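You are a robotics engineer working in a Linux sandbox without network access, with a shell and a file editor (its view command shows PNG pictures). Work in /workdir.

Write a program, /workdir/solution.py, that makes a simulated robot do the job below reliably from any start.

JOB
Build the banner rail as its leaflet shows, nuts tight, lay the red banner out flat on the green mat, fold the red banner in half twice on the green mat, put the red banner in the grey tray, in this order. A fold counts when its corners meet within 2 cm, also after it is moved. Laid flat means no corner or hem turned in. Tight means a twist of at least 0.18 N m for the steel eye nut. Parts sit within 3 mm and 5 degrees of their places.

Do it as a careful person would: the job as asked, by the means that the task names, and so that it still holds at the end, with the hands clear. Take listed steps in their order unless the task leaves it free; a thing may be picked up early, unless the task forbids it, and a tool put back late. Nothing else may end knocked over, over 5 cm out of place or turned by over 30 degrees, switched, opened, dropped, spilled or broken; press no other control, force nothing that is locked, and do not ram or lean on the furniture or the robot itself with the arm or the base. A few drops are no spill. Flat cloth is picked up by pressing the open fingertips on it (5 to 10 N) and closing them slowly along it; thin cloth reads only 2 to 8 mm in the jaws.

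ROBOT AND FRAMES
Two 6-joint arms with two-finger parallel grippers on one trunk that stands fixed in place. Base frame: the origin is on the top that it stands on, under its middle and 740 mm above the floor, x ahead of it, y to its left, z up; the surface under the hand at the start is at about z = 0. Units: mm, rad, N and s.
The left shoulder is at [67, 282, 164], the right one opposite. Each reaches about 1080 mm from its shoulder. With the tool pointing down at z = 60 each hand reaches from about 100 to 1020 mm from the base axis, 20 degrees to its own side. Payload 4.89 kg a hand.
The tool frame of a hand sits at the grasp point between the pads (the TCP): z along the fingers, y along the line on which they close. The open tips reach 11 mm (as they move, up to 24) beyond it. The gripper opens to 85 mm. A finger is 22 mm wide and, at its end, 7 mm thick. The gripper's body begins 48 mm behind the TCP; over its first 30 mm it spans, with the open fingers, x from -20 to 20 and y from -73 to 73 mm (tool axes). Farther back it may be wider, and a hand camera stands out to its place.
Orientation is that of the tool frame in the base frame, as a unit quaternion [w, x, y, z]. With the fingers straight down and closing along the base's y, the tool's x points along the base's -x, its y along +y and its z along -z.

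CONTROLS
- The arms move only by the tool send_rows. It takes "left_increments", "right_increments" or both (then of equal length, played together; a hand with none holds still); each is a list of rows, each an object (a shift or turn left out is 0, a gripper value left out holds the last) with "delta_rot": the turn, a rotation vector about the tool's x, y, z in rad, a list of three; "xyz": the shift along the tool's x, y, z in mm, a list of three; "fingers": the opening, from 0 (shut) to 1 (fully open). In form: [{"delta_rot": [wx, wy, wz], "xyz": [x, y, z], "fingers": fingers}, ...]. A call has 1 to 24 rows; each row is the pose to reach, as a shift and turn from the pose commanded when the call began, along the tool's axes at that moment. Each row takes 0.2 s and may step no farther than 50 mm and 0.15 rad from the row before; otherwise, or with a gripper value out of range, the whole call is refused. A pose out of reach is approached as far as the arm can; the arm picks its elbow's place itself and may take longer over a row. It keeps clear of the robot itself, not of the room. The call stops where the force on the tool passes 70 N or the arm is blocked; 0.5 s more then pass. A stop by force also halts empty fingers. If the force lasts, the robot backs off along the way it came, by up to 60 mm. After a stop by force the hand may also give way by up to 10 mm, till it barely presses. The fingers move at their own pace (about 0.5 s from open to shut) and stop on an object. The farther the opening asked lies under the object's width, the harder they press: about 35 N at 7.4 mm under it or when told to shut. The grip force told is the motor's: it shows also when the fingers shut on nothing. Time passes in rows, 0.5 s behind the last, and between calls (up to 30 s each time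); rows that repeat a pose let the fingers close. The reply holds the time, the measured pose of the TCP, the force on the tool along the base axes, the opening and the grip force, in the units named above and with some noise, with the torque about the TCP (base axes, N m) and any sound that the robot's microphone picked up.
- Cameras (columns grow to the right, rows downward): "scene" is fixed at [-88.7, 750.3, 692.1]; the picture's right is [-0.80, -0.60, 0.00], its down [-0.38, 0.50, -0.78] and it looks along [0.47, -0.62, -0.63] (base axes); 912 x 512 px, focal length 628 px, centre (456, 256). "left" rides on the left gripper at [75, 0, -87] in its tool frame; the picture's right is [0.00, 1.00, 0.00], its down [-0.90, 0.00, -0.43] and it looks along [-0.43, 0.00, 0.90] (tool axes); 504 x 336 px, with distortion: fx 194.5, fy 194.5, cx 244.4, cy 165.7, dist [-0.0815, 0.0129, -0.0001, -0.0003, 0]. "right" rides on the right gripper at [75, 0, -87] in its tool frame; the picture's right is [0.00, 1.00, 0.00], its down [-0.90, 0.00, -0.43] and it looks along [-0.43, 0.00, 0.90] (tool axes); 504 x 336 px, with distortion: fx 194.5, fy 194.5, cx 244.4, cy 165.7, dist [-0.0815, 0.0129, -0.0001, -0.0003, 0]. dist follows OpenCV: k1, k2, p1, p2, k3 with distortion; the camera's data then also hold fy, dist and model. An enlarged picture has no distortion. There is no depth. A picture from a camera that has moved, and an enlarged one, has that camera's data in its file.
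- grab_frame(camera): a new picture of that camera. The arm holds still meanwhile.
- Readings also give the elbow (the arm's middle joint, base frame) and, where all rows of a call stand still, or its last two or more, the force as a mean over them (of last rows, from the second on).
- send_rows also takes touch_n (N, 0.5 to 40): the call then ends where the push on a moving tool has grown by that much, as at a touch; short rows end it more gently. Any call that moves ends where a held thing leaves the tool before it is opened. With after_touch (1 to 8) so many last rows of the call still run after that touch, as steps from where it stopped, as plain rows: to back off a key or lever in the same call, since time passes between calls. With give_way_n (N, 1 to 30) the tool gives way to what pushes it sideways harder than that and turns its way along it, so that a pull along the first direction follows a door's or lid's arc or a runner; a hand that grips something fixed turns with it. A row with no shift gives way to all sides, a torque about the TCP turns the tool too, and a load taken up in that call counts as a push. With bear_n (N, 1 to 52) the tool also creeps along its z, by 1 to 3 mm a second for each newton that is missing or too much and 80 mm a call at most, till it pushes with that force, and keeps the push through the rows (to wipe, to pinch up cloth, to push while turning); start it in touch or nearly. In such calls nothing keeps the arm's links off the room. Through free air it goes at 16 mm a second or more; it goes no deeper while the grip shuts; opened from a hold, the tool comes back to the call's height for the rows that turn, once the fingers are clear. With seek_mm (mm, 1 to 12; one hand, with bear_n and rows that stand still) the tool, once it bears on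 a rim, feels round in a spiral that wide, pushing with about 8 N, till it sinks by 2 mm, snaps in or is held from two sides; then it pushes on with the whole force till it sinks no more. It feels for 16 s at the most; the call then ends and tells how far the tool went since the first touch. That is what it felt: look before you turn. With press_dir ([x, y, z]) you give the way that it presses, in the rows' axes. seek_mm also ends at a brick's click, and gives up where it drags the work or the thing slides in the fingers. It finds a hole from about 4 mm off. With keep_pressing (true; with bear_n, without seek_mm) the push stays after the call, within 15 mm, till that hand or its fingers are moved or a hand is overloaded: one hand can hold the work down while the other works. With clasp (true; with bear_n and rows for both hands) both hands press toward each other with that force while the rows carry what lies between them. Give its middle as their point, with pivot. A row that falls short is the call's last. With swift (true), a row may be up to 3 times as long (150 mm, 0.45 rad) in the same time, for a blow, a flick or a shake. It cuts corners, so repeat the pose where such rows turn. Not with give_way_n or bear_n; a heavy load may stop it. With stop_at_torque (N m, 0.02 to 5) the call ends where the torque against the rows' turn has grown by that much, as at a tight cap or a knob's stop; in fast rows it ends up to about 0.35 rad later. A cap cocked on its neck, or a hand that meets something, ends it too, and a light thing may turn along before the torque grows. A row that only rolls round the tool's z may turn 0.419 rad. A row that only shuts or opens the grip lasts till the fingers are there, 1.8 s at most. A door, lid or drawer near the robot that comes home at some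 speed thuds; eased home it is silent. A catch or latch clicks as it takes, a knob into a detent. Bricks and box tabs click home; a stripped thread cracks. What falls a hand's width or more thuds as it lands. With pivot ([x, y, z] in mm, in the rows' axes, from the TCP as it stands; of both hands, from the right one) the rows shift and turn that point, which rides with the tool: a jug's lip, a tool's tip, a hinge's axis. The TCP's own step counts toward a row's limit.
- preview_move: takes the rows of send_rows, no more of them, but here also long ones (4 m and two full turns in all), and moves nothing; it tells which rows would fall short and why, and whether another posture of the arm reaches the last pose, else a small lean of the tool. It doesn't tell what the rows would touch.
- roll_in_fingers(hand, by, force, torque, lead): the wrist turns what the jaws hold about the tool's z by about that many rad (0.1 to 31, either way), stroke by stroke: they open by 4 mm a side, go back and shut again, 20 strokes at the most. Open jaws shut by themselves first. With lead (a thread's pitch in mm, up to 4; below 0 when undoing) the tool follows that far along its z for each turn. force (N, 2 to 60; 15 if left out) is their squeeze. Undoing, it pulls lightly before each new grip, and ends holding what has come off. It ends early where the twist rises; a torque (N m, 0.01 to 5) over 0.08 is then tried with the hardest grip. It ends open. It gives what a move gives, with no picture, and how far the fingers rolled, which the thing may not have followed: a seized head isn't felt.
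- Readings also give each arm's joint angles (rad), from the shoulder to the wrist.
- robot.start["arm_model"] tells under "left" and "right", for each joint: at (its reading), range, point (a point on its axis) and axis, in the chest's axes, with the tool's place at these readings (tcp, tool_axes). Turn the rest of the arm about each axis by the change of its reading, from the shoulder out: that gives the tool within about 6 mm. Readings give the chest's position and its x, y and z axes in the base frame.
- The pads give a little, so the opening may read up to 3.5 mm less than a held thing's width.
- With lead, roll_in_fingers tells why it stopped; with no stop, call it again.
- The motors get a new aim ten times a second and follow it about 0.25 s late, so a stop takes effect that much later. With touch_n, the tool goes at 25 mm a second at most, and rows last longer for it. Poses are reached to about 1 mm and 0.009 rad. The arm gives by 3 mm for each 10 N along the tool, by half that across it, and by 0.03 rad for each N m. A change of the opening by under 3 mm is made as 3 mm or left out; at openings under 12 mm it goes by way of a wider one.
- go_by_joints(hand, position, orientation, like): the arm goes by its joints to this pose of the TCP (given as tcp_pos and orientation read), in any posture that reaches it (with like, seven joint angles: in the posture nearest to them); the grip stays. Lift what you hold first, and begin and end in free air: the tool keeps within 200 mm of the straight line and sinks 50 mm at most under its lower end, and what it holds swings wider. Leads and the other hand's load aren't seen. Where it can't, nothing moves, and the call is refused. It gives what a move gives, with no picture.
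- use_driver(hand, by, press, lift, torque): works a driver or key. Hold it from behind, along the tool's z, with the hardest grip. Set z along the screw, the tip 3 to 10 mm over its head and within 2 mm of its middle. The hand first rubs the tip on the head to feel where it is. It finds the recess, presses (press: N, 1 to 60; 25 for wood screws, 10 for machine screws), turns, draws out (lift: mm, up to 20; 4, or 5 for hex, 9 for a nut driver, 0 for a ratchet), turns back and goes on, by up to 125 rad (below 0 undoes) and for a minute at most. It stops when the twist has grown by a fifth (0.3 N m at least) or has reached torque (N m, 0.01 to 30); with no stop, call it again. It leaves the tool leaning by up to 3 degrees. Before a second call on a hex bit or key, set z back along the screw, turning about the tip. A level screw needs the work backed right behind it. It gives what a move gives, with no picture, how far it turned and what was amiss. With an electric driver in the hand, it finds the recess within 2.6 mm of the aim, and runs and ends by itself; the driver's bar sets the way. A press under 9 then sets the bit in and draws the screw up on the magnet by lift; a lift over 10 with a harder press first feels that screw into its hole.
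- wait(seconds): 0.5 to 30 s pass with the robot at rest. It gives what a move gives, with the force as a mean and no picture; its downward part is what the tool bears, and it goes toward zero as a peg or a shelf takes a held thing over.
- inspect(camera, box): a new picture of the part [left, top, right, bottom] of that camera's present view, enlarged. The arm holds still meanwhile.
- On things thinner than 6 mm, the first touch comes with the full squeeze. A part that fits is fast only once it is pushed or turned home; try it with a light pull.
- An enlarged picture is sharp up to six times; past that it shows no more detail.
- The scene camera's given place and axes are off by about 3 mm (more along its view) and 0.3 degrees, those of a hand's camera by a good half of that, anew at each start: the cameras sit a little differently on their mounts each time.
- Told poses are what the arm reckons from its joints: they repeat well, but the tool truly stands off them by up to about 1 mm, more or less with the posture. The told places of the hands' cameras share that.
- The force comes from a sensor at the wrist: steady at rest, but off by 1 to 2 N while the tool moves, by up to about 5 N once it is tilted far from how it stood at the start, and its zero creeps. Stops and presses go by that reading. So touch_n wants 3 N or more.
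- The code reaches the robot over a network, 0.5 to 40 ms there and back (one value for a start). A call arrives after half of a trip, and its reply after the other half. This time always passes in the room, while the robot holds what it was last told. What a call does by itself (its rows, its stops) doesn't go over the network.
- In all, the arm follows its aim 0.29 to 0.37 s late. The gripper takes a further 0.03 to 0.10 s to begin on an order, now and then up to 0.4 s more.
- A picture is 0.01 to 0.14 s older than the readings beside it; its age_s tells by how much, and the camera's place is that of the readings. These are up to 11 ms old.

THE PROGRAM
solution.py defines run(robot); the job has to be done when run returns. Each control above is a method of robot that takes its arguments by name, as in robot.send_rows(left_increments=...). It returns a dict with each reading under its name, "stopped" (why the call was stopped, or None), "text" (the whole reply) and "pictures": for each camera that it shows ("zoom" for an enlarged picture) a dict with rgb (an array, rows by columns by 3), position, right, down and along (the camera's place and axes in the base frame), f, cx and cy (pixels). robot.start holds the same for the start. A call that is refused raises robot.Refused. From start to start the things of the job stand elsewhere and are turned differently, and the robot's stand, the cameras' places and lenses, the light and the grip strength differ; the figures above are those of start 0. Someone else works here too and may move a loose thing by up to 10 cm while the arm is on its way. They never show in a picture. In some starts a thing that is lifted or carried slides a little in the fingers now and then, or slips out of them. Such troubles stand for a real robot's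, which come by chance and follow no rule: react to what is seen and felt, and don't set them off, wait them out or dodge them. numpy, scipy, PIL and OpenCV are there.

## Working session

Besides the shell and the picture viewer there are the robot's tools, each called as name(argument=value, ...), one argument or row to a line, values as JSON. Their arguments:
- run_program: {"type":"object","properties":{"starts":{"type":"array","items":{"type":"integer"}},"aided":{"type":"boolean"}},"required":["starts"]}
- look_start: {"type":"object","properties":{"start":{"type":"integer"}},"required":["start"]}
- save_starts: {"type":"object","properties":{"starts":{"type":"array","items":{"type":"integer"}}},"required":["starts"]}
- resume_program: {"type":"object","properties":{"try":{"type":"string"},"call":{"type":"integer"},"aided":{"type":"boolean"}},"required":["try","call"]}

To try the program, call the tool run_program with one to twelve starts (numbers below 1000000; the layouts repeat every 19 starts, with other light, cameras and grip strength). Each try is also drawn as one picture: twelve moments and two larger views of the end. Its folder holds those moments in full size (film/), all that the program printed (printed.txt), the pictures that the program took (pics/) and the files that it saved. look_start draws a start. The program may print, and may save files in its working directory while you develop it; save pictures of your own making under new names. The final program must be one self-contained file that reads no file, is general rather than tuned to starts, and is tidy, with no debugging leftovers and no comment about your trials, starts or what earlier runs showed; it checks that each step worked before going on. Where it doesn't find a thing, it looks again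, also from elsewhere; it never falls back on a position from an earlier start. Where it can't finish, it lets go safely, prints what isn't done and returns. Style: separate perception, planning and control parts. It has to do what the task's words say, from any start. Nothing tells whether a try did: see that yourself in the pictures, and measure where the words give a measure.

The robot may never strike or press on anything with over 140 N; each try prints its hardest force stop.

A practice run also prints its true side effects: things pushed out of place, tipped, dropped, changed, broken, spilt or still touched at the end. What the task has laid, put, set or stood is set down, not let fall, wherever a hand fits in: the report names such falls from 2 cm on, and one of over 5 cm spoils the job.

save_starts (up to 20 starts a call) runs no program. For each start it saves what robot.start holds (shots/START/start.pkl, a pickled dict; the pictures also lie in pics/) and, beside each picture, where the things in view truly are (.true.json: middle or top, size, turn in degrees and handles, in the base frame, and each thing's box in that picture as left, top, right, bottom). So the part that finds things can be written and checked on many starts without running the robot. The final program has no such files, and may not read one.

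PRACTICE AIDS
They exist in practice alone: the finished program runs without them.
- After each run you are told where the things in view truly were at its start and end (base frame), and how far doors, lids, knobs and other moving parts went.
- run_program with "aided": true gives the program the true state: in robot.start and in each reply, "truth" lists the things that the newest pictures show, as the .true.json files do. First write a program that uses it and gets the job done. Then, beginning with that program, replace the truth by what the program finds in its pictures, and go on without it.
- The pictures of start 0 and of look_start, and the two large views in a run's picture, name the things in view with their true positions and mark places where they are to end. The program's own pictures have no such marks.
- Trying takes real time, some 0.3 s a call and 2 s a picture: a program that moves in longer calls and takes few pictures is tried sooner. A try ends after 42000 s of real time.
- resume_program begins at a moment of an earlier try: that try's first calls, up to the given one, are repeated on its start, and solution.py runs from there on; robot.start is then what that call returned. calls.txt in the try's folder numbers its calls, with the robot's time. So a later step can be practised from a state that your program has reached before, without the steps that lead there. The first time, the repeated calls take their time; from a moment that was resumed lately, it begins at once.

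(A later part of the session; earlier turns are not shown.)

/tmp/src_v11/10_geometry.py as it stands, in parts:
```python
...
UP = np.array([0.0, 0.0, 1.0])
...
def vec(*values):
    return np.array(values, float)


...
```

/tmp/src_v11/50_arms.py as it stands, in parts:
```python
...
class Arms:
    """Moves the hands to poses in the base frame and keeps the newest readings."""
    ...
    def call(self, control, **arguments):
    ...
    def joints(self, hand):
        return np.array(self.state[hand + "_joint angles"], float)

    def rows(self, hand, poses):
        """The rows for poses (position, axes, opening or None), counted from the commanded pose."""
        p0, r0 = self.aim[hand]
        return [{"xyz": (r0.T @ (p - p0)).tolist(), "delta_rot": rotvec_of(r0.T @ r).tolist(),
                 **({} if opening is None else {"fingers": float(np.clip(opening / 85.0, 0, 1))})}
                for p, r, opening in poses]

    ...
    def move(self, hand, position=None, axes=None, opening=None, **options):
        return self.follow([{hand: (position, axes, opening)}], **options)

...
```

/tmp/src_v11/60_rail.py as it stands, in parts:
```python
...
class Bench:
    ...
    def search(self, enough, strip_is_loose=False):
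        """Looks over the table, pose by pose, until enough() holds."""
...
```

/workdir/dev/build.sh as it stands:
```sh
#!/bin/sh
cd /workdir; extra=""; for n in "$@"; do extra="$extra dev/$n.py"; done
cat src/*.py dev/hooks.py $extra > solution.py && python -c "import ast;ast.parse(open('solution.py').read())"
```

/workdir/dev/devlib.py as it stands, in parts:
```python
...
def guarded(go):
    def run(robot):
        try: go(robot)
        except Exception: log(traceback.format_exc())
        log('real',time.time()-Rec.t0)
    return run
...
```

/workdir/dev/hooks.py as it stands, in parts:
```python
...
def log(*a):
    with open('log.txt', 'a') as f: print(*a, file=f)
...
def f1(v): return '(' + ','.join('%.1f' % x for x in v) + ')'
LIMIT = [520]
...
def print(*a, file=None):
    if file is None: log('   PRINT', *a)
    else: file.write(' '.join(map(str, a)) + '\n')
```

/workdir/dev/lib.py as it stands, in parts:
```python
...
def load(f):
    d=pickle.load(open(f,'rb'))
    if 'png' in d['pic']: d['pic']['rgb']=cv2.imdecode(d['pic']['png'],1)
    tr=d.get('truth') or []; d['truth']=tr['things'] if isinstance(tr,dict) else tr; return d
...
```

```bash
cd /workdir && grep -n -A48 "= STOW" runs/077_start365/log.txt | cut -c1-210; tail -22 runs/077_start365/log.txt | head -8 | cut -c1-210; sed -n 91,121p src/10_geometry.py; grep -n -A32 "def plan_route" src/40_grasps.py
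```

```text
158:   = STOW
159-93 152.1 raise_fold<stow  l(273.0,-103.7,25.1) F(-0.5,0.1,-0.7) T0.01 j2.13 w85.2 r(298.8,-203.0,39.3) F(-1.6,2.1,0.4) T-0.09 j-0.84 w44.8 
160-   C v (142,-167,8) (145,-168,4) (138,-165,5) (137,-156,8) open 0.27 top 23.0
161-94 153.9 press<raise_fold bear_n=7 l(271.4,-106.1,17.5) F(-1.0,1.4,3.2) T-0.02 j2.13 w85.6 
162-   C v (142,-168,8) (145,-168,4) (138,-165,5) (137,-156,8) open 0.27 top 24.0
163-95 161.0 raise_fold<stow  l(253.8,-97.5,28.3) F(0.8,-0.8,5.5) T0.00 j2.14 w43.2 
164-   C v (148,-172,8) (152,-172,4) (145,-170,5) (143,-161,8) open 0.23 top 37.0
165-96 163.2 clamp<stow  r(246.9,-186.1,39.2) F(-1.0,2.3,0.3) T-0.03 j-0.84 w44.8 
166-   C v (147,-170,8) (151,-171,4) (143,-168,5) (142,-159,8) open 0.22 top 47.0
167-97 164.1 clamp<stow  r(247.0,-186.1,39.2) F(-0.7,2.2,0.5) T-0.01 j-0.84 w44.8 
168-   C v (147,-170,8) (151,-171,4) (143,-168,5) (142,-159,8) open 0.22 top 47.0
169-98 165.6 clamp<stow  l(252.4,-96.8,115.9) F(-0.6,-0.6,-1.5) T-0.02 j2.14 w56.4 
170-   C v (136,-164,7) (140,-165,3) (132,-162,5) (132,-153,7) open 0.25 top 40.0
171-   = WID44.8
172-99 167.5 stow<step  l(352.8,288.2,279.6) F(0.2,0.4,-0.7) T-0.02 j-0.01 w44.4 
173-   C v (136,-164,7) (140,-165,3) (132,-162,5) (132,-153,7) open 0.25 top 40.0
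174-100 168.3 carry<stow  r(245.8,-185.3,39.1) F(-0.7,1.9,0.4) T0.00 j-0.84 w44.8 
175-   C v (136,-164,7) (140,-165,3) (132,-162,5) (132,-153,7) open 0.25 top 42.0
176-   PRINT trying again: the right hand did not get where it was sent
177-101 169.2 recover<do  l(353.2,288.0,279.3) F(0.1,0.5,-0.3) T-0.02 j-0.00 w44.4 r(245.8,-185.3,39.1) F(-0.9,2.0,0.2) T0.00 j-0.84 w44.8 
178-   C v (136,-164,7) (140,-165,3) (132,-162,5) (132,-153,7) open 0.25 top 42.0
179-102 170.0 recover<do  l(353.2,288.0,279.3) F(0.1,0.5,-0.3) T-0.02 j-0.00 w44.4 
180-   C v (136,-164,7) (140,-165,3) (132,-162,5) (132,-153,7) open 0.25 top 42.0
181-103 170.8 recover<do  r(245.8,-185.3,39.1) F(-0.9,2.2,0.4) T-0.01 j-0.84 w44.8 
182-   C v (136,-164,7) (140,-165,3) (132,-162,5) (132,-153,7) open 0.25 top 42.0
183-104 171.7 look_over<survey  l(352.8,289.2,279.5) F(0.8,0.6,-0.3) T0.00 j-0.01 w44.4 r(245.8,-185.3,39.1) F(-0.9,2.1,0.2) T-0.02 j-0.84 w44.8 
184-   PRINT trying again: the right hand did not get where it was sent
185-105 172.6 recover<do  l(352.9,289.2,279.5) F(0.7,0.7,-0.3) T-0.01 j-0.01 w44.4 r(245.8,-185.3,39.1) F(-0.9,2.1,0.1) T-0.02 j-0.84 w44.8 
186-106 173.4 recover<do  l(352.9,289.2,279.5) F(0.7,0.7,-0.3) T0.00 j-0.01 w44.4 
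187-107 174.2 recover<do  r(245.8,-185.3,39.1) F(-1.0,1.9,0.1) T-0.03 j-0.84 w44.8 
188-108 175.1 look_over<survey  l(352.9,289.2,279.5) F(0.7,0.6,-0.2) T-0.01 j-0.01 w44.4 r(245.8,-185.3,39.1) F(-1.0,2.1,0.2) T-0.02 j-0.84 w44.8 
189-   PRINT trying again: the right hand did not get where it was sent
190-109 175.9 recover<do  l(352.9,289.2,279.5) F(0.7,0.7,-0.3) T-0.01 j-0.01 w44.4 r(245.8,-185.3,39.1) F(-0.8,2.0,0.2) T-0.03 j-0.84 w44.8 
191-110 176.8 recover<do  l(352.9,289.2,279.5) F(0.7,0.7,-0.3) T-0.01 j-0.01 w44.4 
192-111 177.6 recover<do  r(245.8,-185.3,39.1) F(-1.0,2.1,-0.1) T-0.02 j-0.84 w44.8 
193-112 178.5 look_over<survey  l(352.9,289.2,279.5) F(0.7,0.7,-0.2) T0.00 j-0.01 w44.4 r(245.8,-185.3,39.1) F(-1.0,2.0,0.1) T-0.03 j-0.84 w44.8 
194-   PRINT trying again: the right hand did not get where it was sent
195-113 179.3 recover<do  l(352.9,289.2,279.5) F(0.7,0.7,-0.2) T-0.01 j-0.01 w44.4 r(245.8,-185.3,39.1) F(-0.8,2.0,0.1) T0.01 j-0.84 w44.8 
196-114 180.2 recover<do  l(352.9,289.2,279.5) F(0.7,0.7,-0.2) T-0.01 j-0.01 w44.4 
197-115 181.0 recover<do  r(245.8,-185.3,39.1) F(-1.0,2.2,0.2) T-0.01 j-0.84 w44.8 
198-116 181.8 look_over<survey  l(352.9,289.2,279.5) F(0.7,0.7,-0.1) T0.00 j-0.01 w44.4 r(245.8,-185.3,39.1) F(-0.9,1.9,-0.1) T-0.02 j-0.84 w44.8 
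199-   PRINT trying again: the right hand did not get where it was sent
200-117 182.7 recover<do  l(352.9,289.2,279.5) F(0.7,0.7,-0.2) T0.00 j-0.01 w44.4 r(245.8,-185.3,39.1) F(-0.8,2.0,0.1) T-0.03 j-0.84 w44.8 
201-118 183.5 recover<do  l(352.9,289.2,279.5) F(0.7,0.6,-0.2) T-0.01 j-0.01 w44.4 
202-119 184.4 recover<do  r(245.8,-185.3,39.1) F(-0.9,2.0,0.1) T-0.01 j-0.84 w44.8 
203-120 185.2 look_over<survey  l(352.9,289.2,279.5) F(0.5,0.9,-0.1) T-0.01 j-0.01 w44.4 r(245.8,-185.3,39.1) F(-0.8,2.2,0.2) T0.00 j-0.84 w44.8 
204-   PRINT trying again: the right hand did not get where it was sent
205-121 186.1 recover<do  l(352.9,289.2,279.5) F(0.7,0.6,-0.3) T-0.01 j-0.01 w44.4 r(245.8,-185.3,39.1) F(-0.8,2.0,0.1) T-0.01 j-0.84 w44.8 
206-122 186.9 recover<do  l(352.9,289.2,279.5) F(0.7,0.6,-0.2) T-0.01 j-0.01 w44.4 
    self.fingers.recover()
    ~~~~~~~~~~~~~~~~~~~~^^
  File "solution.py", line 2269, in recover
    arms.move(hand, *in_reach(hand, clear, arms.aim[hand][1]))
    ~~~~~~~~~^^^^^^^^^^^^^^^^^^^^^^^^^^^^^^^^^^^^^^^^^^^^^^^^^
  File "solution.py", line 1506, in move
    return self.follow([{hand: (position, axes, opening)}], **options)
           ~~~~~~~~~~~^^^^^^^^^^^^^^^^^^^^^^^^^^^^^^^^^^^^^^^^^^^^^^^^


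def split_yaw(axes):
    """Returns yaw and lean (a rotation vector) with axes = Rz(yaw) turn(lean) TOOL_DOWN."""
    _, _, z, w = Rotation.from_matrix(axes @ TOOL_DOWN).as_quat()
    yaw = wrap(2 * math.atan2(z, w))
    return yaw, rotvec_of(turn([0, 0, -yaw]) @ axes @ TOOL_DOWN)


def wrist_roll(hand, position, axes):
    return wrap(split_yaw(axes)[0] - arm_heading(hand, position, axes))


def swing_path(hand, start, end, count=12):
    """Poses between two poses that circle the arm's base and keep the wrist within its range."""
    ends = []
    for p, r in (start, end):
        offset = p[:2] - ARM_BASE[hand]
        bearing = wrap(heading(offset) + WRIST_SIDE[hand] * 0.6) - WRIST_SIDE[hand] * 0.6
        facing = bearing + wrap(arm_heading(hand, p, r) - bearing)
        ends.append(np.r_[bearing, norm(offset), p[2], facing + wrist_roll(hand, p, r), split_yaw(r)[1]])
    poses = []
    for k in range(1, count + 1):
        v = ends[0] + (ends[1] - ends[0]) * k / count
        poses.append((at_height(ARM_BASE[hand] + v[1] * direction(v[0]), v[2]),
                      turn([0, 0, v[3]]) @ turn(v[4:]) @ TOOL_DOWN))
    return poses


def leveled(axes):
    return tool(split_yaw(axes)[0])
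35:def plan_route(hand, start, goal, clearance, leaflet):
36-    """Poses from start to goal: up and away from the other arm's base, round the own one, and down."""
37-    ends = []
38-    for p, r in (start, goal):
39-        away = p[:2] - ARM_BASE[other(hand)]
40-        gate = ARM_BASE[other(hand)] + unit(away) * max(norm(away), 230.0)
41-        ends.append((at_height(gate if p[2] < clearance else p, max(p[2], clearance)), r))
42-    swing = [ends[0]] + swing_path(hand, *ends)
43-    lifted = [(p + UP * 1.7 * max(0.0, 25 - leaflet_clearance(leaflet, p, r)), r) for p, r in swing]
44-    return [start] + lifted + [goal]
45-
46-
47-def leaned(axes, towards, angle):
48-    return turn(at_height(across(direction(towards)), 0) * angle) @ axes
49-
50-
51-def reach_margin(hand, position, axes):
52-    """How far a pose lies within the ring round the arm's base in which the wrist can be."""
53-    radius = norm((position - WRIST_TO_TCP * axes[:, 2])[:2] - ARM_BASE[hand])
54-    return min(radius - 268.0, 903.0 - radius)
55-
56-
57-class Grasp:
58-    """A way to take a part: yaw is the hand's heading before it leans by lean toward the heading towards."""
59-
60-    def __init__(self, part, hold, hand, yaw, towards=0.0, lean=0.0):
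61-        self.part, self.hold, self.hand, self.yaw, self.towards, self.lean = part, hold, hand, yaw, towards, lean
62-        self.axes = leaned(tool(yaw), towards, lean)
63-        corners = np.vstack([fingertip_corners(hold.opening), fingertip_corners(hold.width)]) @ self.axes.T
64-        aim = at_height(part.xy + hold.offset * direction(part.angle), part.floor + hold.height)
65-        back = (part.floor + hold.tips - corners[:, 2].min() - aim[2]) / self.axes[2, 2]
66-        self.position = aim + self.axes[:, 2] * back
67-        self.hover = self.position - 55 * self.axes[:, 2]
```

View /workdir/runs/077_start365/film.png

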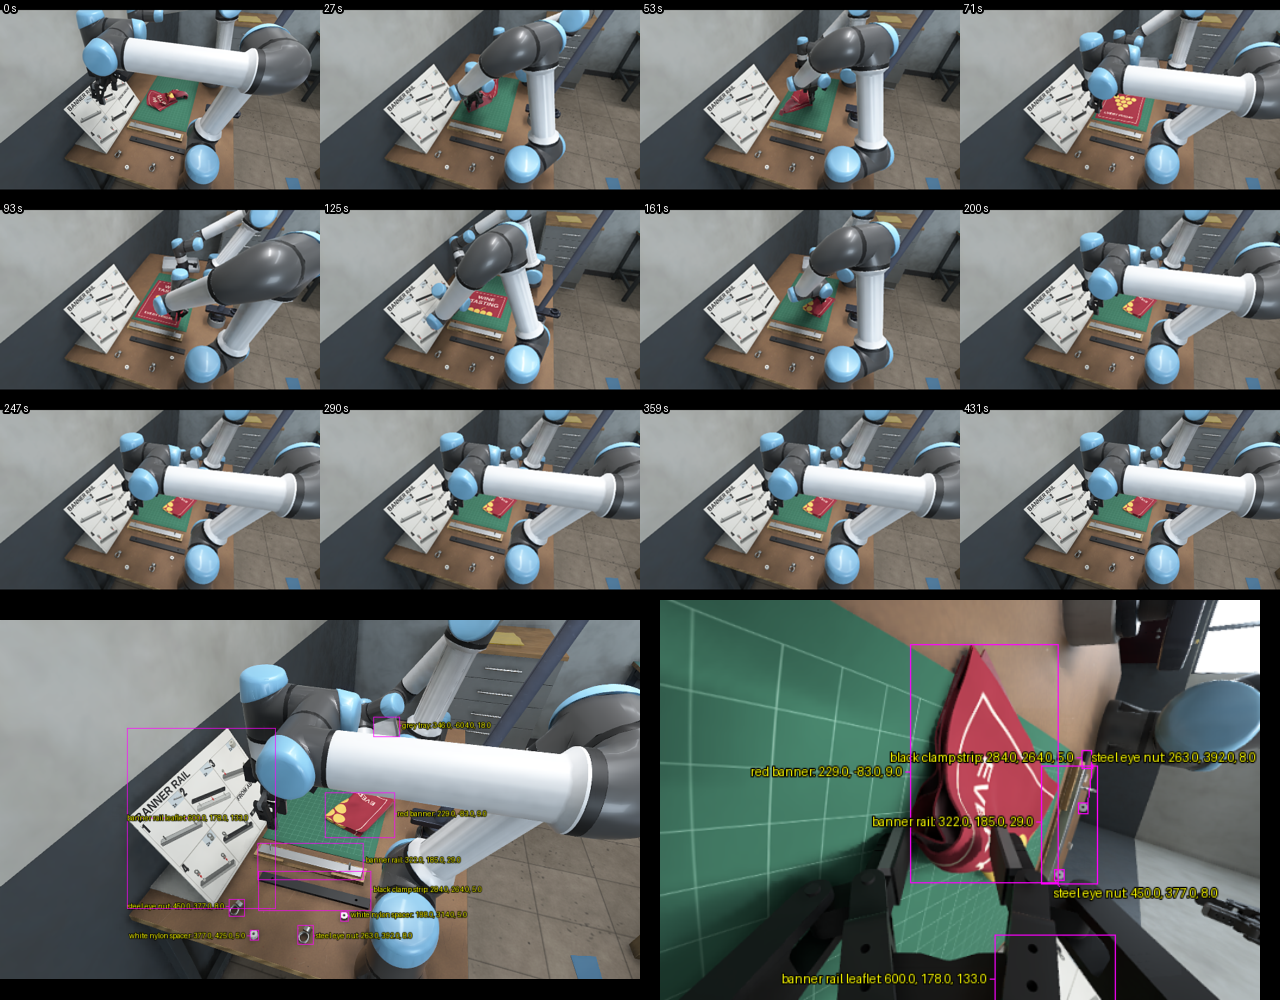

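```bash
cd /workdir && sed -n 108,158p runs/077_start365/log.txt | cut -c1-200; grep -A14 "= STOW" runs/074_start344/log.txt | grep -v "C v" | cut -c1-200; cat > dev/s3.py <<'E'
def go(robot):
    arms=Arms(robot); log('joints',f1(arms.joints('right')),f1(arms.joints('left')),'elbow',f1(arms.state['right_elbow']))
    p,r=arms.aim['right']
    for name,q in (('up',p+30*UP),('back',p-30*r[:,2]),('fwd',p+vec(-30,0,0)),('out',p+vec(30,0,0)),('left',p+vec(0,30,0)),('right',p+vec(0,-30,0)),('up3',p+3*UP)):
        log(name,arms.call('preview_move',right_increments=arms.rows('right',[(q,r,None)]))['text'][:500])
    rep=arms.move('right',p+vec(-30,0,0),step=8); log(rep['stopped'],'|',rep['text'])
    rep=arms.move('right',p+40*UP); log(rep['stopped'],'|',rep['text'])
    rep=arms.move('right',p-40*r[:,2]); log(rep['stopped'],'|',rep['text'])
    rep=arms.move('right',p+40*UP-40*r[:,2]); log(rep['stopped'],'|',rep['text'])
    for m in robot.start.get('arm_model',{}).get('right',[]) if isinstance(robot.start.get('arm_model',{}).get('right'),list) else [robot.start.get('arm_model',{}).get('right')]: log(m)
LIMIT[0]=5000
run=guarded(go)
E
dev/build.sh f2 ulib s3
```

```text
70 101.2 come_down<pinch  l(469.6,-100.8,29.9) F(-0.3,0.5,-0.1) T0.02 j0.65 w50.0 r(209.0,-99.6,30.9) F(-0.4,-1.1,0.6) T0.02 j0.82 w50.0 
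   C v (478,112,4) (203,116,4) (188,-314,4) (463,-322,4) open 0.99 top 12.0
71 109.3 press<pinch bear_n=7 l(469.9,-101.3,29.4) F(0.8,0.2,7.1) T-0.01 j0.65 w7.2 r(209.2,-99.4,29.4) F(-1.1,-1.1,7.1) T0.01 j0.83 w2.4 
   C v (480,92,4) (203,96,4) (191,-296,4) (467,-300,4) open 0.91 top 22.0
72 110.5 rise<pinch  l(469.4,-100.7,53.9) F(0.3,-0.1,0.0) T-0.01 j0.65 w2.4 r(208.8,-99.6,56.2) F(-0.1,-0.3,-0.7) T0.00 j0.83 w2.4 
   C v (479,92,4) (203,96,4) (193,-293,4) (467,-297,4) open 0.89 top 48.0
   C pinched True (479,92,4) (203,96,4) (193,-293,4) (467,-297,4) open 0.89 top 48.0
73 114.8 carry<first_fold  l(473.2,-282.9,246.2) F(-0.3,0.1,-0.9) T-0.02 j0.78 w2.4 r(214.9,-280.9,247.6) F(0.2,-1.8,0.6) T-0.03 j0.50 w2.4 
   C v (477,-283,19) (200,-289,23) (196,-302,29) (471,-305,23) open 0.1 top 240.0
74 118.4 carry<first_fold  l(473.1,33.7,30.7) F(-1.0,-0.8,-2.4) T0.03 j0.22 w2.4 r(213.1,33.5,32.2) F(0.7,-2.8,1.9) T-0.03 j1.22 w2.4 
   C v (479,-181,4) (202,-180,4) (197,-180,5) (473,-182,5) open 0.51 top 26.0
   C laid (479,-181,4) (202,-180,4) (197,-180,5) (473,-182,5) open 0.51 top 26.0
75 120.5 draw_off<first_fold  r(213.1,68.7,99.0) F(0.3,-1.6,1.1) T-0.02 j1.23 w38.4 
   C v (479,-181,4) (202,-180,4) (197,-180,5) (473,-183,5) open 0.52 top 24.0
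76 122.3 find_flap<fold  r(341.9,-149.8,294.8) F(-0.1,-0.4,0.1) T-0.02 j0.41 w84.8 
   C v (479,-181,4) (202,-180,4) (197,-180,5) (473,-183,5) open 0.52 top 24.0
77   pic 020_find_flap
   = sheet sides (221.0,275.5,217.9,284.6) gaps (10.3,0.7,3.5,2.7) dents (1.2,4.1,1.5,2.7) skew 8 (481.9,37.1) (206.3,34.9) (197.2,-182.8) (481.9,-183.9)
   = flap (481.9,-183.9,4.5) half 142.3 (203.9,12.3) P6
   = FOLD2
78 125.0 second_fold<fold  r(504.0,-184.1,103.6) F(-0.6,1.7,0.5) T0.05 j-2.56 w84.8 
   C v (479,-181,4) (202,-180,4) (197,-180,5) (473,-183,5) open 0.52 top 24.0
79 127.6 carry<second_fold  l(362.7,-63.3,159.4) F(0.3,-0.7,-3.8) T0.05 j-0.01 w2.4 
   C v (480,-177,8) (203,-180,4) (198,-180,5) (475,-177,9) open 0.36 top 156.0
80 131.7 clamp<second_fold  r(463.1,-144.1,47.0) F(-0.1,1.2,0.3) T0.07 j-2.48 w2.8 
   C v (483,-175,9) (205,-181,4) (201,-181,5) (478,-173,9) open 0.35 top 156.0
81 134.1 carry<second_fold  l(340.2,34.6,151.0) F(-0.6,-1.6,-3.9) T0.04 j-1.29 w2.4 r(339.7,-125.8,150.5) F(0.0,-0.6,0.2) T0.02 j-1.09 w2.8 
   C v (344,-181,143) (206,-181,4) (202,-180,5) (340,-177,142) open 0.27 top 150.0
82   pic 021_find_near_corner
   = near (200.1,-180.1) drift (2.9,2.7)
83 137.2 carry<second_fold  l(207.4,30.8,37.7) F(0.3,-2.5,0.0) T0.06 j-2.49 w2.8 r(201.8,-127.0,32.3) F(-0.7,0.8,2.1) T0.17 j-0.53 w2.8 
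   C v (199,-181,19) (204,-180,4) (200,-180,5) (199,-176,18) open 0.25 top 30.0
   C laid (199,-181,19) (204,-180,4) (200,-180,5) (199,-176,18) open 0.25 top 30.0
84 139.2 draw_off<second_fold  r(169.4,-127.6,106.9) F(-0.8,-0.6,0.2) T0.07 j-0.39 w38.4 
   C v (142,-167,8) (145,-168,4) (138,-165,5) (137,-156,8) open 0.27 top 29.0
   C laid (142,-167,8) (145,-168,4) (138,-165,5) (137,-156,8) open 0.27 top 29.0
85 141.1 back_off<second_fold  l(207.9,56.5,119.4) F(-0.6,-0.2,-3.0) T0.01 j-2.57 w38.4 
   C v (142,-167,8) (145,-168,4) (138,-165,5) (137,-156,8) open 0.27 top 23.0
86 144.2 look_over<survey  l(353.1,289.5,279.1) F(-0.2,0.2,-0.1) T0.01 j-0.01 w44.4 r(268.4,-338.6,253.2) F(0.2,-0.1,0.3) T-0.03 j-0.11 w44.4 
87 145.7 look_over<survey  l(353.0,289.3,279.8) F(-0.1,0.4,-0.5) T-0.01 j-0.01 w44.4 r(303.3,-151.1,370.1) F(-0.1,-0.6,0.2) T-0.01 j0.46 w44.4 
88   pic 022_survey
   C survey (142,-167,8) (145,-168,4) (138,-165,5) (137,-156,8) open 0.27 top 23.0
   = STEP survey area 0.27/S15
   = sheet sides (223.0,140.9,221.0,143.8) gaps (3.0,1.9,2.7,2.3) dents (1.0,1.5,2.4,0.8) skew 3 (340.7,5.4) (205.3,44.7) (138.2,-165.9) (275.7,-207.9)
   = JUT2,7
89 147.8 look_over<find_tray  l(353.2,289.0,279.8) F(-0.4,0.2,-0.5) T-0.02 j-0.01 w44.4 r(387.1,-600.4,339.8) F(-0.6,-0.2,0.1) T-0.01 j-0.87 w44.4 
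90   pic 023_find_tray
91 150.0 approach<step  l(280.0,-83.5,91.8) F(0.0,0.3,-0.6) T-0.02 j2.09 w85.2 r(329.4,-295.7,125.4) F(-1.4,2.6,0.0) T-0.04 j-1.07 w84.8 
   C v (142,-167,8) (145,-168,4) (138,-165,5) (137,-156,8) open 0.27 top 23.0
92   pic 024_expect_unmoved
   = STOW
   = STOW
187 309.1 raise_fold<stow  l(324.9,-104.8,23.8) F(-0.8,-0.1,0.8) T0.04 j2.08 w85.3 r(353.2,-204.2,39.7) F(-2.1,-0.6,1.0) T-0.28 j-0.81 w43.5 
188 310.9 press<raise_fold bear_n=7 l(324.9,-107.4,18.2) F(-0.6,0.5,3.1) T-0.04 j2.08 w85.3 
189 313.6 raise_fold<stow  l(305.4,-98.2,29.1) F(-1.3,0.9,8.4) T-0.01 j2.09 w40.8 
190 318.0 clamp<stow  r(230.0,-158.7,39.8) F(-1.9,0.1,0.7) T-0.26 j-0.74 w43.9 
191 318.9 clamp<stow  r(230.0,-158.7,39.8) F(-1.9,0.1,0.6) T-0.25 j-0.74 w43.9 
192 320.3 clamp<stow  l(304.6,-97.9,116.6) F(-1.0,0.5,0.0) T0.03 j2.09 w55.8 
   = WID43.5
193 322.4 stow<step  l(401.5,336.9,279.2) F(0.0,0.6,-0.8) T-0.01 j-0.16 w43.5 
```

resume_program(
  try="077_start365",
  call=99,
  aided=true,
)

```text
start 365: the program ran to its end; ended at 168 s after 11 calls; force stops 0; side effects: banner is still touched; picture: runs/078_start365/film.png
truly, at the start (base frame, mm): black clamp strip middle [284.0, 264.0, 5.0], turned 1.0 degrees; white nylon spacer middle [188.0, 314.0, 5.0], turned 52.0 degrees; white nylon spacer middle [377.0, 425.0, 5.0], turned -130.0 degrees; steel eye nut middle [263.0, 392.0, 8.0], turned 166.0 degrees; steel eye nut middle [450.0, 377.0, 8.0], turned 155.0 degrees; red banner middle [323.0, -114.0, 22.0], its own corners [[215.0, -198.0, 4.0], [311.0, -188.0, 4.0], [486.0, -181.0, 4.0], [342.0, -17.0, 4.0]], 33% lying open; green mat top [322.0, -150.0, 3.0], turned -90.0 degrees; banner rail leaflet middle [600.0, 178.0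, 133.0], turned -91.0 degrees; banner rail middle [322.0, 185.0, 29.0], turned 0.0 degrees
truly, at the end (base frame, mm): black clamp strip middle [284.0, 264.0, 5.0], turned 1.0 degrees; white nylon spacer middle [188.0, 314.0, 5.0], turned 52.0 degrees; white nylon spacer middle [377.0, 425.0, 5.0], turned -130.0 degrees; steel eye nut middle [263.0, 392.0, 8.0], turned 166.0 degrees; steel eye nut middle [450.0, 377.0, 8.0], turned 155.0 degrees; red banner middle [234.0, -86.0, 11.0], its own corners [[147.0, -170.0, 8.0], [151.0, -171.0, 4.0], [143.0, -168.0, 5.0], [142.0, -159.0, 8.0]], 22% lying open; green mat top [322.0, -150.0, 3.0], turned -90.0 degrees; banner rail middle [322.0, 185.0, 29.0], turned 0.0 degrees; grey tray middle [346.0, -604.0, 18.0], turned -77.0 degrees; banner rail leaflet middle [600.0, 178.0, 133.0], turned -91.0 degrees
```

```bash
cd /workdir && cut -c1-1500 runs/078_start365/log.txt; grep -B26 "= STOW" runs/074_start344/log.txt | cut -c1-200 | grep -A3 -E "carry<second|draw_off<second|back_off"; python - <<'E'
import pickle
s=pickle.load(open('/workdir/shots/0/start.pkl','rb'))
print(s['arm_model']['right'])
E
```

```text
joints (-0.3,-0.2,0.0,2.8,2.0,0.9,-0.8) (0.8,0.4,0.0,2.1,2.7,1.3,2.1) elbow (-22.1,-386.0,580.1)
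1   no go<run right hand would fall short: row 1 (row 1: the arm would meet the robot's body; short by 30.0 mm and 0.0 rad; 
up right hand would fall short: row 1 (row 1: the arm would meet the robot's body; short by 30.0 mm and 0.0 rad; no clear posture reaches the last pose from here; it does with the tool turned by [-0.244, -0.087, 0.0] rad about the base axes)
2   no go<run right hand would fall short: row 1 (row 1: the arm would meet the robot's body; short by 30.0 mm and 0.0 rad; 
back right hand would fall short: row 1 (row 1: the arm would meet the robot's body; short by 30.0 mm and 0.0 rad; no clear posture reaches the last pose from here; it does with the tool turned by [-0.244, -0.087, 0.0] rad about the base axes)
3   no go<run right hand would fall short: row 1 (row 1: the arm would meet the robot's body; short by 30.0 mm and 0.0 rad; 
fwd right hand would fall short: row 1 (row 1: the arm would meet the robot's body; short by 30.0 mm and 0.0 rad; no clear posture reaches the last pose from here; it does with the tool turned by [-0.209, 0.052, 0.14] rad about the base axes)
out every row is in reach
left every row is in reach
6   no go<run right hand would fall short: row 1 (row 1: the arm would meet the robot's body; short by 30.0 mm and 0.0 rad; 
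right right hand would fall short: row 1 (row 1: the arm would meet the robot's body; short by 30.0 mm and 0.0 rad; no clear posture reaches the last pose from here; it does with the tool turned by [-0.209, 0.052, 0.14] rad about the base axes)
up3 every row is in reach
8 165.2 go<run  r(247.2,-186.1,39.3) F(-0.5,2.1,0.4) T0.02 j-0.84 w44.8 
None | time_s: 165.2
left_tcp_pos: [253.7, -97.5, 28.1]
left_orientation: [-0.127, -0.589, 0.794, -0.081]
left_ft_force: [0.4, -0.8, 5.4]
left_ft_torque: [-0.01, -0.02, 0.0]
left_width: 43.2
left_grasp_force: 1.1
left_joint angles: [0.846, 0.365, 0.0, 2.145, 2.653, 1.304, 2.142]
left_elbow: [154.7, 302.1, 560.8]
right_tcp_pos: [247.2, -186.1, 39.3]
right_orientation: [-0.068, -0.145, 0.899, 0.407]
right_ft_force: [-0.5, 2.1, 0.4]
right_ft_torque: [-0.23, -0.07, 0.02]
right_width: 44.8
right_grasp_force: 0.0
right_joint angles: [-0.312, -0.209, 0.0, 2.756, 1.953, 0.923, -0.838]
right_elbow: [-22.1, -386.0, 580.1]
right hand out of reach, approached as far as the arm can: row 1 (row 1: the arm would meet the robot's body; short by 7.0 mm and 0.0 rad)
right joints allow a turn about the tool's z of: [0.0, -2.094]
chest position: [-0.0, -0.1, 164.0]
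chest axes: [[1.0, 0.0, 0.0001], [0.0, 1.0, 0.0], [-0.0001, 0.0, 1.0]]
9 166.1 go<run  r(247.2,-186.1,39.3) F(-0.6,2.5,0.4) T0.01 j-0.84 w44.8 
None | time_s: 166.1
left_tcp_pos: [253.7, -97.5, 28.1]
left_orientation: [-0.127, -0.589, 0.794, -0.081]
left_ft_force: [0.5, -0.9, 5.3]
left_ft_torque: [0.01, -0.01, -0.01]
left_width: 43.2
left_grasp_force: 1.1
left_joint angles: [0.846, 0.365, 0.0, 2.145, 2.653, 1.304, 2.142]
left_elbow: [154.7, 302.1, 560.8]
right_tcp_pos: [247.2, -186.1, 39.3]
right_orientation: [-0.067, -0.145, 0.9, 0.406]
right_ft_force: [-0.6, 2.5, 0.4]
right_ft_torque: [-0.26, -0.08, 0.01]
right_width: 44.8
right_grasp_force: 0.1
right_joint angles: [-0.312, -0.209, 0.0, 2.756, 1.953, 0.923, -0.838]
right_elbow: [-22.1, -386.0, 580.1]
right hand out of reach, approached as far as the arm can: row 1 (row 1: the arm would meet the robot's body; short by 40.0 mm and 0.0 rad)
right joints allow a turn about the tool's z of: [0.0, -2.094]
chest position: [-0.0, -0.1, 164.0]
chest axes: [[1.0, 0.0, 0.0001], [0.0, 1.0, 0.0], [-0.0001, 0.0, 1.0]]
10 166.9 go<run  r(247.2,-186.1,39.3) F(-0.8,2.6,0.5) T-0.01 j-0.84 w44.8 
None | time_s: 166.9
left_tcp_pos: [253.7, -97.5, 28.1]
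left_orientation: [-0.127, -0.589, 0.794, -0.081]
left_ft_force: [0.7, -0.6, 5.6]
left_ft_torque: [-0.01, 0.01, -0.02]
left_width: 43.2
left_grasp_force: 1.3
left_joint angles: [0.846, 0.365, 0.0, 2.145, 2.653, 1.304, 2.142]
left_elbow: [154.7, 302.1, 560.8]
right_tcp_pos: [247.2, -186.1, 39.3]
right_orientation: [-0.067, -0.145, 0.899, 0.407]
right_ft_force: [-0.8, 2.6, 0.5]
right_ft_torque: [-0.28, -0.1, -0.01]
right_width: 44.8
right_grasp_force: 0.1
right_joint angles: [-0.312, -0.209, 0.0, 2.756, 1.953, 0.923, -0.838]
right_elbow: [-22.1, -386.0, 580.1]
right hand out of reach, approached as far as the arm can: row 1 (row 1: the arm would meet the robot's body; short by 40.0 mm and 0.0 rad)
right joints allow a turn about the tool's z of: [0.0, -2.094]
chest position: [-0.0, -0.1, 164.0]
chest axes: [[1.0, 0.0, 0.0001], [0.0, 1.0, 0.0], [-0.0001, 0.0, 1.0]]
11 167.7 go<run  r(247.2,-186.1,39.3) F(-0.9,2.5,0.3) T-0.01 j-0.84 w44.8 
None | time_s: 167.7
left_tcp_pos: [253.7, -97.5, 28.1]
left_orientation: [-0.127, -0.589, 0.794, -0.081]
left_ft_force: [0.6, -0.8, 5.4]
left_ft_torque: [0.0, -0.01, 0.0]
left_width: 43.2
left_grasp_force: 1.0
left_joint angles: [0.846, 0.365, 0.0, 2.145, 2.653, 1.304, 2.142]
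left_elbow: [154.7, 302.1, 560.8]
right_tcp_pos: [247.2, -186.1, 39.3]
right_orientation: [-0.067, -0.145, 0.899, 0.407]
right_ft_force: [-0.9, 2.5, 0.3]
right_ft_torque: [-0.25, -0.1, -0.01]
right_width: 44.8
right_grasp_force: 0.0
right_joint angles: [-0.312, -0.209, 0.0, 2.756, 1.953, 0.923, -0.838]
right_elbow: [-22.1, -386.0, 580.1]
right hand out of reach, approached as far as the arm can: row 1 (row 1: the arm would meet the robot's body; short by 36.0 mm and 0.0 rad)
right joints allow a turn about the tool's z of: [0.0, -2.094]
chest position: [-0.0, -0.1, 164.0]
chest axes: [[1.0, 0.0, 0.0001], [0.0, 1.0, 0.0], [-0.0001, 0.0, 1.0]]
{'at': [0.27506, 0.12182, 0.0, 1.60902, 1.73067, 1.5708, 0.27489], 'range': [[-2.96706, 2.96706], [-1.65806, 1.95477], [0.0, 0.0], [0.03491, 2.86234], [-1.15192, 4.76475], [-2.96706, 2.96706], [-3.05433, 3.05433]], 'point': [[60.0, -420.0, 0.0], [22.5, -287.2, 0.0], [22.5, -287.2, 0.0], [107.8, -399.2, 421.9], [480.2, -294.1, 359.4], [445.7, -171.9, 359.4], [542.0, -144.7, 259.4]], 'axis': [[0.0, 0.0, 1.0], [-0.2717, 0.9624, 0.0], [0.0, 0.0, 0.0], [-0.2717, 0.9624, 0.0], [0.2717, -0.9624, 0.0], [-0.9624, -0.2717, 0.0002], [-0.0002, 0.0, -1.0]], 'slides': [False, False, False, False, False, False, False], 'tcp': [541.9, -144.7, 117.3], 'tool_axes': [[-1.0, -0.0002, 0.0002], [-0.0002, 1.0, 0.0], [-0.0002, 0.0, -1.0]]}
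real 511.1100196838379
175 288.8 carry<second_fold  l(390.3,34.3,150.0) F(-1.9,-1.2,2.2) T0.24 j-1.31 w2.4 r(389.5,-127.0,149.2) F(0.0,-0.4,-0.2) T0.03 j-1.16 w2.7 
   C v (406,-179,142) (260,-178,9) (256,-180,12) (387,-175,142) open 0.28 top 154.0
176   pic 040_find_near_corner
   = near (252.9,-181.0) drift (5.0,2.5)
177 291.8 carry<second_fold  l(261.9,29.7,38.3) F(-0.5,-2.7,4.0) T0.16 j-2.59 w2.7 r(257.6,-128.5,32.1) F(-0.3,2.5,1.2) T-0.05 j-0.74 w2.7 
   C v (255,-183,20) (258,-178,8) (254,-180,11) (254,-175,20) open 0.25 top 31.0
   C laid (255,-183,20) (258,-178,8) (254,-180,11) (254,-175,20) open 0.25 top 31.0
178 293.9 draw_off<second_fold  r(226.2,-129.1,106.6) F(-0.6,-0.1,-1.0) T-0.05 j-0.64 w38.1 
   C v (199,-170,10) (201,-169,7) (192,-166,10) (194,-156,9) open 0.26 top 31.0
   C laid (199,-170,10) (201,-169,7) (192,-166,10) (194,-156,9) open 0.26 top 31.0
179 295.7 back_off<second_fold  l(261.5,56.3,119.2) F(-0.7,0.0,1.0) T0.05 j-2.69 w38.4 
   C v (199,-170,10) (201,-169,7) (192,-166,10) (194,-156,9) open 0.27 top 21.0
180 298.7 look_over<survey  l(401.1,338.2,280.6) F(0.7,0.3,-0.1) T-0.02 j-0.16 w44.5 r(310.7,-292.1,253.6) F(0.3,0.1,-0.7) T-0.01 j-0.03 w43.9 
181 301.0 look_over<survey  l(401.2,338.0,279.5) F(0.0,0.2,0.0) T0.00 j-0.16 w44.5 r(350.7,-102.6,370.5) F(-0.2,-0.8,-0.5) T-0.01 j0.51 w43.9 
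{'at': [0.39706, 0.24923, 0.0, 1.42454, 1.67272, 1.57115, 0.39549], 'range': [[-2.96706, 2.96706], [-1.65806, 1.95477], [0.0, 0.0], [0.03491, 2.86234], [-1.15192, 4.76475], [-2.96706, 2.96706], [-3.05433, 3.05433]], 'point': [[60.0, -420.0, 0.0], [6.6, -292.7, 0.0], [6.6, -292.7, 0.0], [153.9, -373.0, 411.9], [513.5, -222.2, 371.6], [464.4, -105.1, 371.6], [556.5, -66.5, 271.5]], 'axis': [[0.0, 0.0, 1.0], [-0.3868, 0.9222, 0.0], [0.0, 0.0, 0.0], [-0.3868, 0.9222, 0.0], [0.3868, -0.9222, 0.0], [-0.9222, -0.3868, 0.001], [-0.0008, -0.0007, -1.0]], 'slides': [False, False, False, False, False, False, False], 'tcp': [556.4, -66.6, 129.5], 'tool_axes': [[-1.0, -0.0016, 0.0008], [-0.0016, 1.0, -0.0007], [-0.0008, -0.0007, -1.0]]}
```

```bash
cd /workdir && cat > dev/dr.py <<'E'
import re,glob,sys,numpy as np
def C(l): return np.array([[float(x) for x in m.split(',')] for m in re.findall(r'\(([-\d.,]+)\)',l)[:4]])
for run in sys.argv[1:]:
  for f in sorted(glob.glob('/workdir/runs/%s_start*/log.txt'%run)):
    L=open(f).read().split('\n')
    for i,l in enumerate(L):
        if re.search(r'(draw_off|back_off|let_go\w*)<second_fold\s+r',l):
            a=C(L[i-1]); b=C(L[i+1]); prev=[x for x in L[:i] if 'carry<second' in x][-1]
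            print(f.split('/')[-2][-12:],re.search(r'r\([^)]*\) F\([^)]*\)',prev)[0],'moved',(b-a)[:,:2].mean(0).round(0),'z',a[:,2],b[:,2])
E
python dev/dr.py 077 074 072 064 | cut -c1-170; cat runs/065_start1010/printed.txt | head -30; cat dev/rp.py; ls runs/065_start1010/pics | wc -l; ls runs/065_start1010/pics | head -5
```

```text
077_start354 r(255.4,-122.1,31.8) F(1.3,1.6,0.3) moved [-4. -0.] z [19.  4.  6. 10.] [8. 4. 6. 7.]
077_start355 r(210.7,-132.2,33.8) F(1.6,0.1,6.1) moved [-11.   4.] z [ 4. 26. 39.  4.] [ 4. 16. 13.  4.]
077_start356 r(203.9,-125.5,32.9) F(1.4,2.3,3.3) moved [-5.  1.] z [29.  4. 10. 15.] [13.  4.  8.  9.]
077_start358 r(274.3,-132.3,33.3) F(0.7,5.5,2.4) moved [-9.  8.] z [33.  6.  9. 16.] [9. 4. 6. 6.]
077_start359 r(250.1,-127.4,33.4) F(0.3,1.0,3.6) moved [-4. -0.] z [22.  4.  7.  6.] [8. 4. 6. 5.]
077_start360 r(263.7,-131.6,32.3) F(-0.3,5.0,1.8) moved [-8.  6.] z [29.  7. 10. 26.] [11.  6.  8.  9.]
077_start361 r(267.4,-132.5,32.7) F(1.0,3.3,2.9) moved [-10.   4.] z [11. 19. 31.  9.] [ 7.  6. 11.  6.]
077_start362 r(257.6,-127.7,32.3) F(1.4,1.5,1.4) moved [-5.  0.] z [24.  4.  9. 15.] [10.  4.  6.  7.]
077_start363 r(253.5,-124.8,33.4) F(0.5,3.8,4.7) moved [-4. -2.] z [ 8.  7. 19.  4.] [6. 6. 7. 4.]
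077_start364 r(203.0,-129.9,33.1) F(1.6,1.9,2.6) moved [-26.   7.] z [27.  4.  8. 24.] [16.  4.  7. 15.]
077_start365 r(201.8,-127.0,32.3) F(-0.7,0.8,2.1) moved [-60.  15.] z [19.  4.  5. 18.] [8. 4. 5. 8.]
074_start342 r(266.8,-131.9,32.6) F(0.1,2.8,1.7) moved [-8.  4.] z [29.  4.  9. 14.] [9. 4. 7. 7.]
074_start343 r(257.9,-116.7,32.6) F(-0.3,6.1,2.5) moved [-8.  6.] z [22.  4.  6. 21.] [11.  4.  6. 11.]
074_start344 r(257.6,-128.5,32.1) F(-0.3,2.5,1.2) moved [-59.  14.] z [20.  8. 11. 20.] [10.  7. 10.  9.]
074_start346 r(214.3,-94.8,32.7) F(-0.3,3.3,0.3) moved [-11.   7.] z [30. 10. 12. 27.] [13.  6.  8. 17.]
074_start347 r(235.8,-130.1,32.6) F(-0.7,0.1,4.7) moved [-12.   5.] z [ 6. 24. 30.  8.] [ 4. 12. 11.  4.]
074_start348 r(251.2,-128.2,33.1) F(2.2,4.5,2.4) moved [-7.  6.] z [19.  4.  6. 16.] [9. 4. 6. 6.]
074_start349 r(271.0,-123.8,33.3) F(-0.3,3.7,0.5) moved [-10.   6.] z [ 4. 20. 34.  4.] [ 4. 11. 11.  4.]
074_start350 r(210.6,-121.1,32.8) F(-1.1,2.7,1.2) moved [-6.  4.] z [21.  8.  9. 13.] [9. 7. 8. 9.]
074_start351 r(261.3,-125.3,32.6) F(-1.5,2.4,-0.3) moved [-24.   6.] z [24.  4.  7. 21.] [12.  4.  8. 12.]
064_start330 r(222.9,-127.5,33.2) F(1.9,2.4,3.7) moved [-4.  3.] z [ 6. 20. 22. 10.] [ 5. 10.  8.  8.]
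064_start331 r(213.1,-129.5,32.5) F(-0.8,1.2,1.6) moved [-8.  4.] z [26.  4.  6. 10.] [12.  4.  6.  4.]
064_start332 r(274.2,-133.9,32.7) F(-1.3,3.4,2.2) moved [-7.  4.] z [28.  4.  6. 26.] [ 8.  4.  6. 13.]
064_start333 r(251.8,-130.6,32.9) F(1.5,1.8,-0.9) moved [-25.   8.] z [ 9. 20. 23.  7.] [ 7.  8. 11.  5.]
064_start334 r(263.2,-133.6,32.2) F(-2.8,4.2,0.0) moved [-11.   7.] z [35.  4.  8. 16.] [10.  4.  6.  5.]
064_start335 r(256.6,-127.7,32.4) F(1.4,1.3,1.0) moved [-6.  4.] z [24.  4.  6. 22.] [9. 4. 6. 7.]
064_start336 r(203.8,-131.9,32.3) F(1.5,2.9,1.9) moved [-7.  5.] z [15.  4.  6. 15.] [7. 4. 6. 7.]
064_start337 r(211.7,-132.2,32.5) F(0.7,1.8,2.5) moved [-9.  2.] z [27.  4.  6. 24.] [9. 4. 6. 7.]
064_start338 r(253.1,-129.7,33.8) F(-0.2,1.5,3.6) moved [-6.  3.] z [26.  4.  6. 17.] [10.  4.  6.  7.]
064_start339 r(259.6,-126.3,32.2) F(1.0,1.0,2.2) moved [-5.  2.] z [14.  4.  5. 13.] [9. 4. 5. 6.]
064_start340 r(261.8,-132.5,32.6) F(-1.0,2.5,-0.6) moved [-10.   4.] z [29.  5. 17. 25.] [9. 5. 6. 6.]
064_start341 r(260.2,-126.7,32.2) F(0.9,2.0,1.4) moved [-9.  6.] z [10. 29. 26.  4.] [ 8. 15. 10.  4.]
trying again: the left hand did not get where it was sent
trying again: the left hand did not get where it was sent
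trying again: the left hand did not get where it was sent
trying again: the left hand did not get where it was sent
trying again: the left hand did not get where it was sent
trying again: the left hand did not get where it was sent
trying again: the left hand did not get where it was sent
trying again: the left hand did not get where it was sent
trying again: the left hand did not get where it was sent
trying again: the left hand did not get where it was sent
trying again: the left hand did not get where it was sent
done: the rail is built and the banner lies folded in the tray
"""rp.py RUNDIR MX MY [from to]: replay surveys of a non-dev run"""
exec(open('/workdir/dev/lib.py').read())
R=sys.argv[1]; mat=Box(vec(float(sys.argv[2]),float(sys.argv[3])),math.pi/2,MAT_SIZE); lo,hi=int(sys.argv[4]),int(sys.argv[5]); ims=[]
T={int(l.split()[0]):l.split()[1] for l in open(R+'/calls.txt') if l.split()[0].isdigit()}
for f in sorted(glob.glob(R+'/pics/*_zoom.png'),key=lambda f:int(os.path.basename(f).split('_')[0])):
    n=int(os.path.basename(f).split('_')[0]); p=loadpng(f); pos=np.array(p['position'])
    if not(lo<=n<=hi) or abs(pos[2]-457)>6 or abs(pos[1]-mat.xy[1])>20: continue
    v=viewpng(f); c=find_cloth(v,mat,mat.xy,SURVEY_HALF)
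    if not c: continue
    s=Sheet(c,mat); print(n,T.get(n),'a%.2f'%(c.area/BANNER_SIZE.prod()),'F' if s.front else 'B','open' if s.is_open() else '','FLAT' if s.is_flat() else '','on' if s.lies_on(mat,8) else 'OFF','sides',s.sides.round().astype(int),'gaps',np.round(s.gaps).astype(int),'dents',np.round(s.dents).astype(int))
    ims.append(label(cv2.resize(v.rgb[:,:,::-1],None,fx=0.5,fy=0.5,interpolation=cv2.INTER_AREA),str(n)))
sheet(ims,7)
184
000_left.json
000_left.png
000_right.json
000_right.png
000_scene.json
```

```bash
cd /workdir && python dev/rp.py runs/065_start1010 322 -150 0 2000 | cut -c1-150; tail -3 runs/065_start1010/calls.txt; sed -n 215,300p runs/065_start1010/calls.txt | awk '{printf "%s:%s:%s ",$1,$2,substr($4,1,4)}'
```

```text
238 416.9 a0.26 F   on sides [110 132 202 266] gaps [ 5 13  4  1] dents [96 86 37 84]
276 463.9 a0.98 F open  on sides [442 275 409 273] gaps [ 4 15  2  2] dents [13  3 15  7]
290 483.1 a0.98 F open  on sides [443 276 408 273] gaps [ 4 15  1  2] dents [12  4 15  6]
304 499.5 a0.98 F open  on sides [444 275 409 273] gaps [ 4 15  1  2] dents [12  4 14  6]
317 515.6 a0.98 F open  on sides [444 275 409 273] gaps [ 4 15  1  2] dents [12  4 15  6]
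331 534.3 a0.98 F open  on sides [444 277 409 272] gaps [ 4 15  1  1] dents [12  4 16  6]
345 552.1 a0.98 F open  on sides [444 276 409 272] gaps [ 4 15  1  1] dents [12  4 14  6]
358 568.7 a0.98 F open  on sides [444 276 409 273] gaps [ 4 14  1  2] dents [10  4 15  6]
372 587.0 a0.98 F open  on sides [444 276 410 273] gaps [ 4 15  1  2] dents [10  4 14  6]
385 603.8 a0.98 F open  on sides [444 275 409 273] gaps [ 4 14  1  2] dents [10  4 14  6]
399 623.1 a0.98 F open  on sides [444 275 409 274] gaps [ 3 15  0  2] dents [12  4 15  6]
413 644.5 a0.98 F open  on sides [444 274 409 275] gaps [ 4 14  1  2] dents [12  4 14  6]
426 659.9 a0.98 F open  on sides [444 275 409 274] gaps [ 3 14  2  3] dents [11  4 16  7]
438 671.2 a1.00 F open  on sides [439 273 427 275] gaps [ 4 14  1  2] dents [ 9  4 11  3]
445 696.1 a1.03 F open  on sides [439 280 441 275] gaps [ 4 14  2  2] dents [5 3 8 2]
456 719.5 a1.02 F open  OFF sides [433 283 439 274] gaps [ 5  3  0 19] dents [16  3  4  2]
464 730.5 a1.02 F open  OFF sides [442 280 435 272] gaps [4 1 1 1] dents [ 7  4 10  3]
471 748.8 a1.02 F open  on sides [443 277 433 273] gaps [4 1 2 2] dents [ 4  4 12  3]
479 None a1.04 F open  on sides [438 281 443 276] gaps [4 2 1 2] dents [4 3 7 3]
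506 None a0.27 F   on sides [224 141 225 143] gaps [3 2 5 2] dents [2 2 1 2]
473 756.1 s send_rows
474 758.1 s send_rows
475 758.1 s inspect
215:378.7:send 216:380.0:send 217:382.6:send 218:383.9:send 219:385.1:send 220:388.1:send 221:390.6:send 222:391.6:send 223:393.3:send 224:393.3:insp 225:394.8:send 226:394.8:insp 227:396.0:send 228:398.7:send 229:399.9:send 230:403.2:send 231:404.4:send 232:405.6:send 233:409.0:send 234:411.4:send 235:412.7:send 236:414.3:send 237:414.3:insp 238:416.9:send 239:416.9:insp 240:418.9:send 241:420.6:send 242:422.2:send 243:424.3:send 244:425.1:send 245:426.2:send 246:427.0:send 247:427.9:send 248:429.5:send 249:431.0:send 250:431.0:insp 251:433.5:send 252:433.5:insp 253:435.6:send 254:437.2:send 255:438.9:send 256:440.9:send 257:441.8:send 258:442.8:send 259:443.7:send 260:444.5:send 261:446.3:send 262:447.8:send 263:447.8:insp 264:450.3:send 265:450.3:insp 266:452.3:send 267:454.0:send 268:455.0:send 269:457.1:send 270:457.9:send 271:459.0:send 272:459.8:send 273:460.6:send 274:462.3:send 275:463.9:send 276:463.9:insp 277:466.5:send 278:466.5:insp 279:468.6:send 280:470.2:send 281:471.9:send 282:473.9:send 283:474.8:send 284:475.8:send 285:476.7:send 286:477.5:send 287:479.2:send 288:480.6:send 289:480.6:insp 290:483.1:send 291:483.1:insp 292:485.2:send 293:486.9:send 294:487.9:send 295:490.0:send 296:490.9:send 297:491.9:send 298:492.8:send 299:493.6:send 300:495.4:send 
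```

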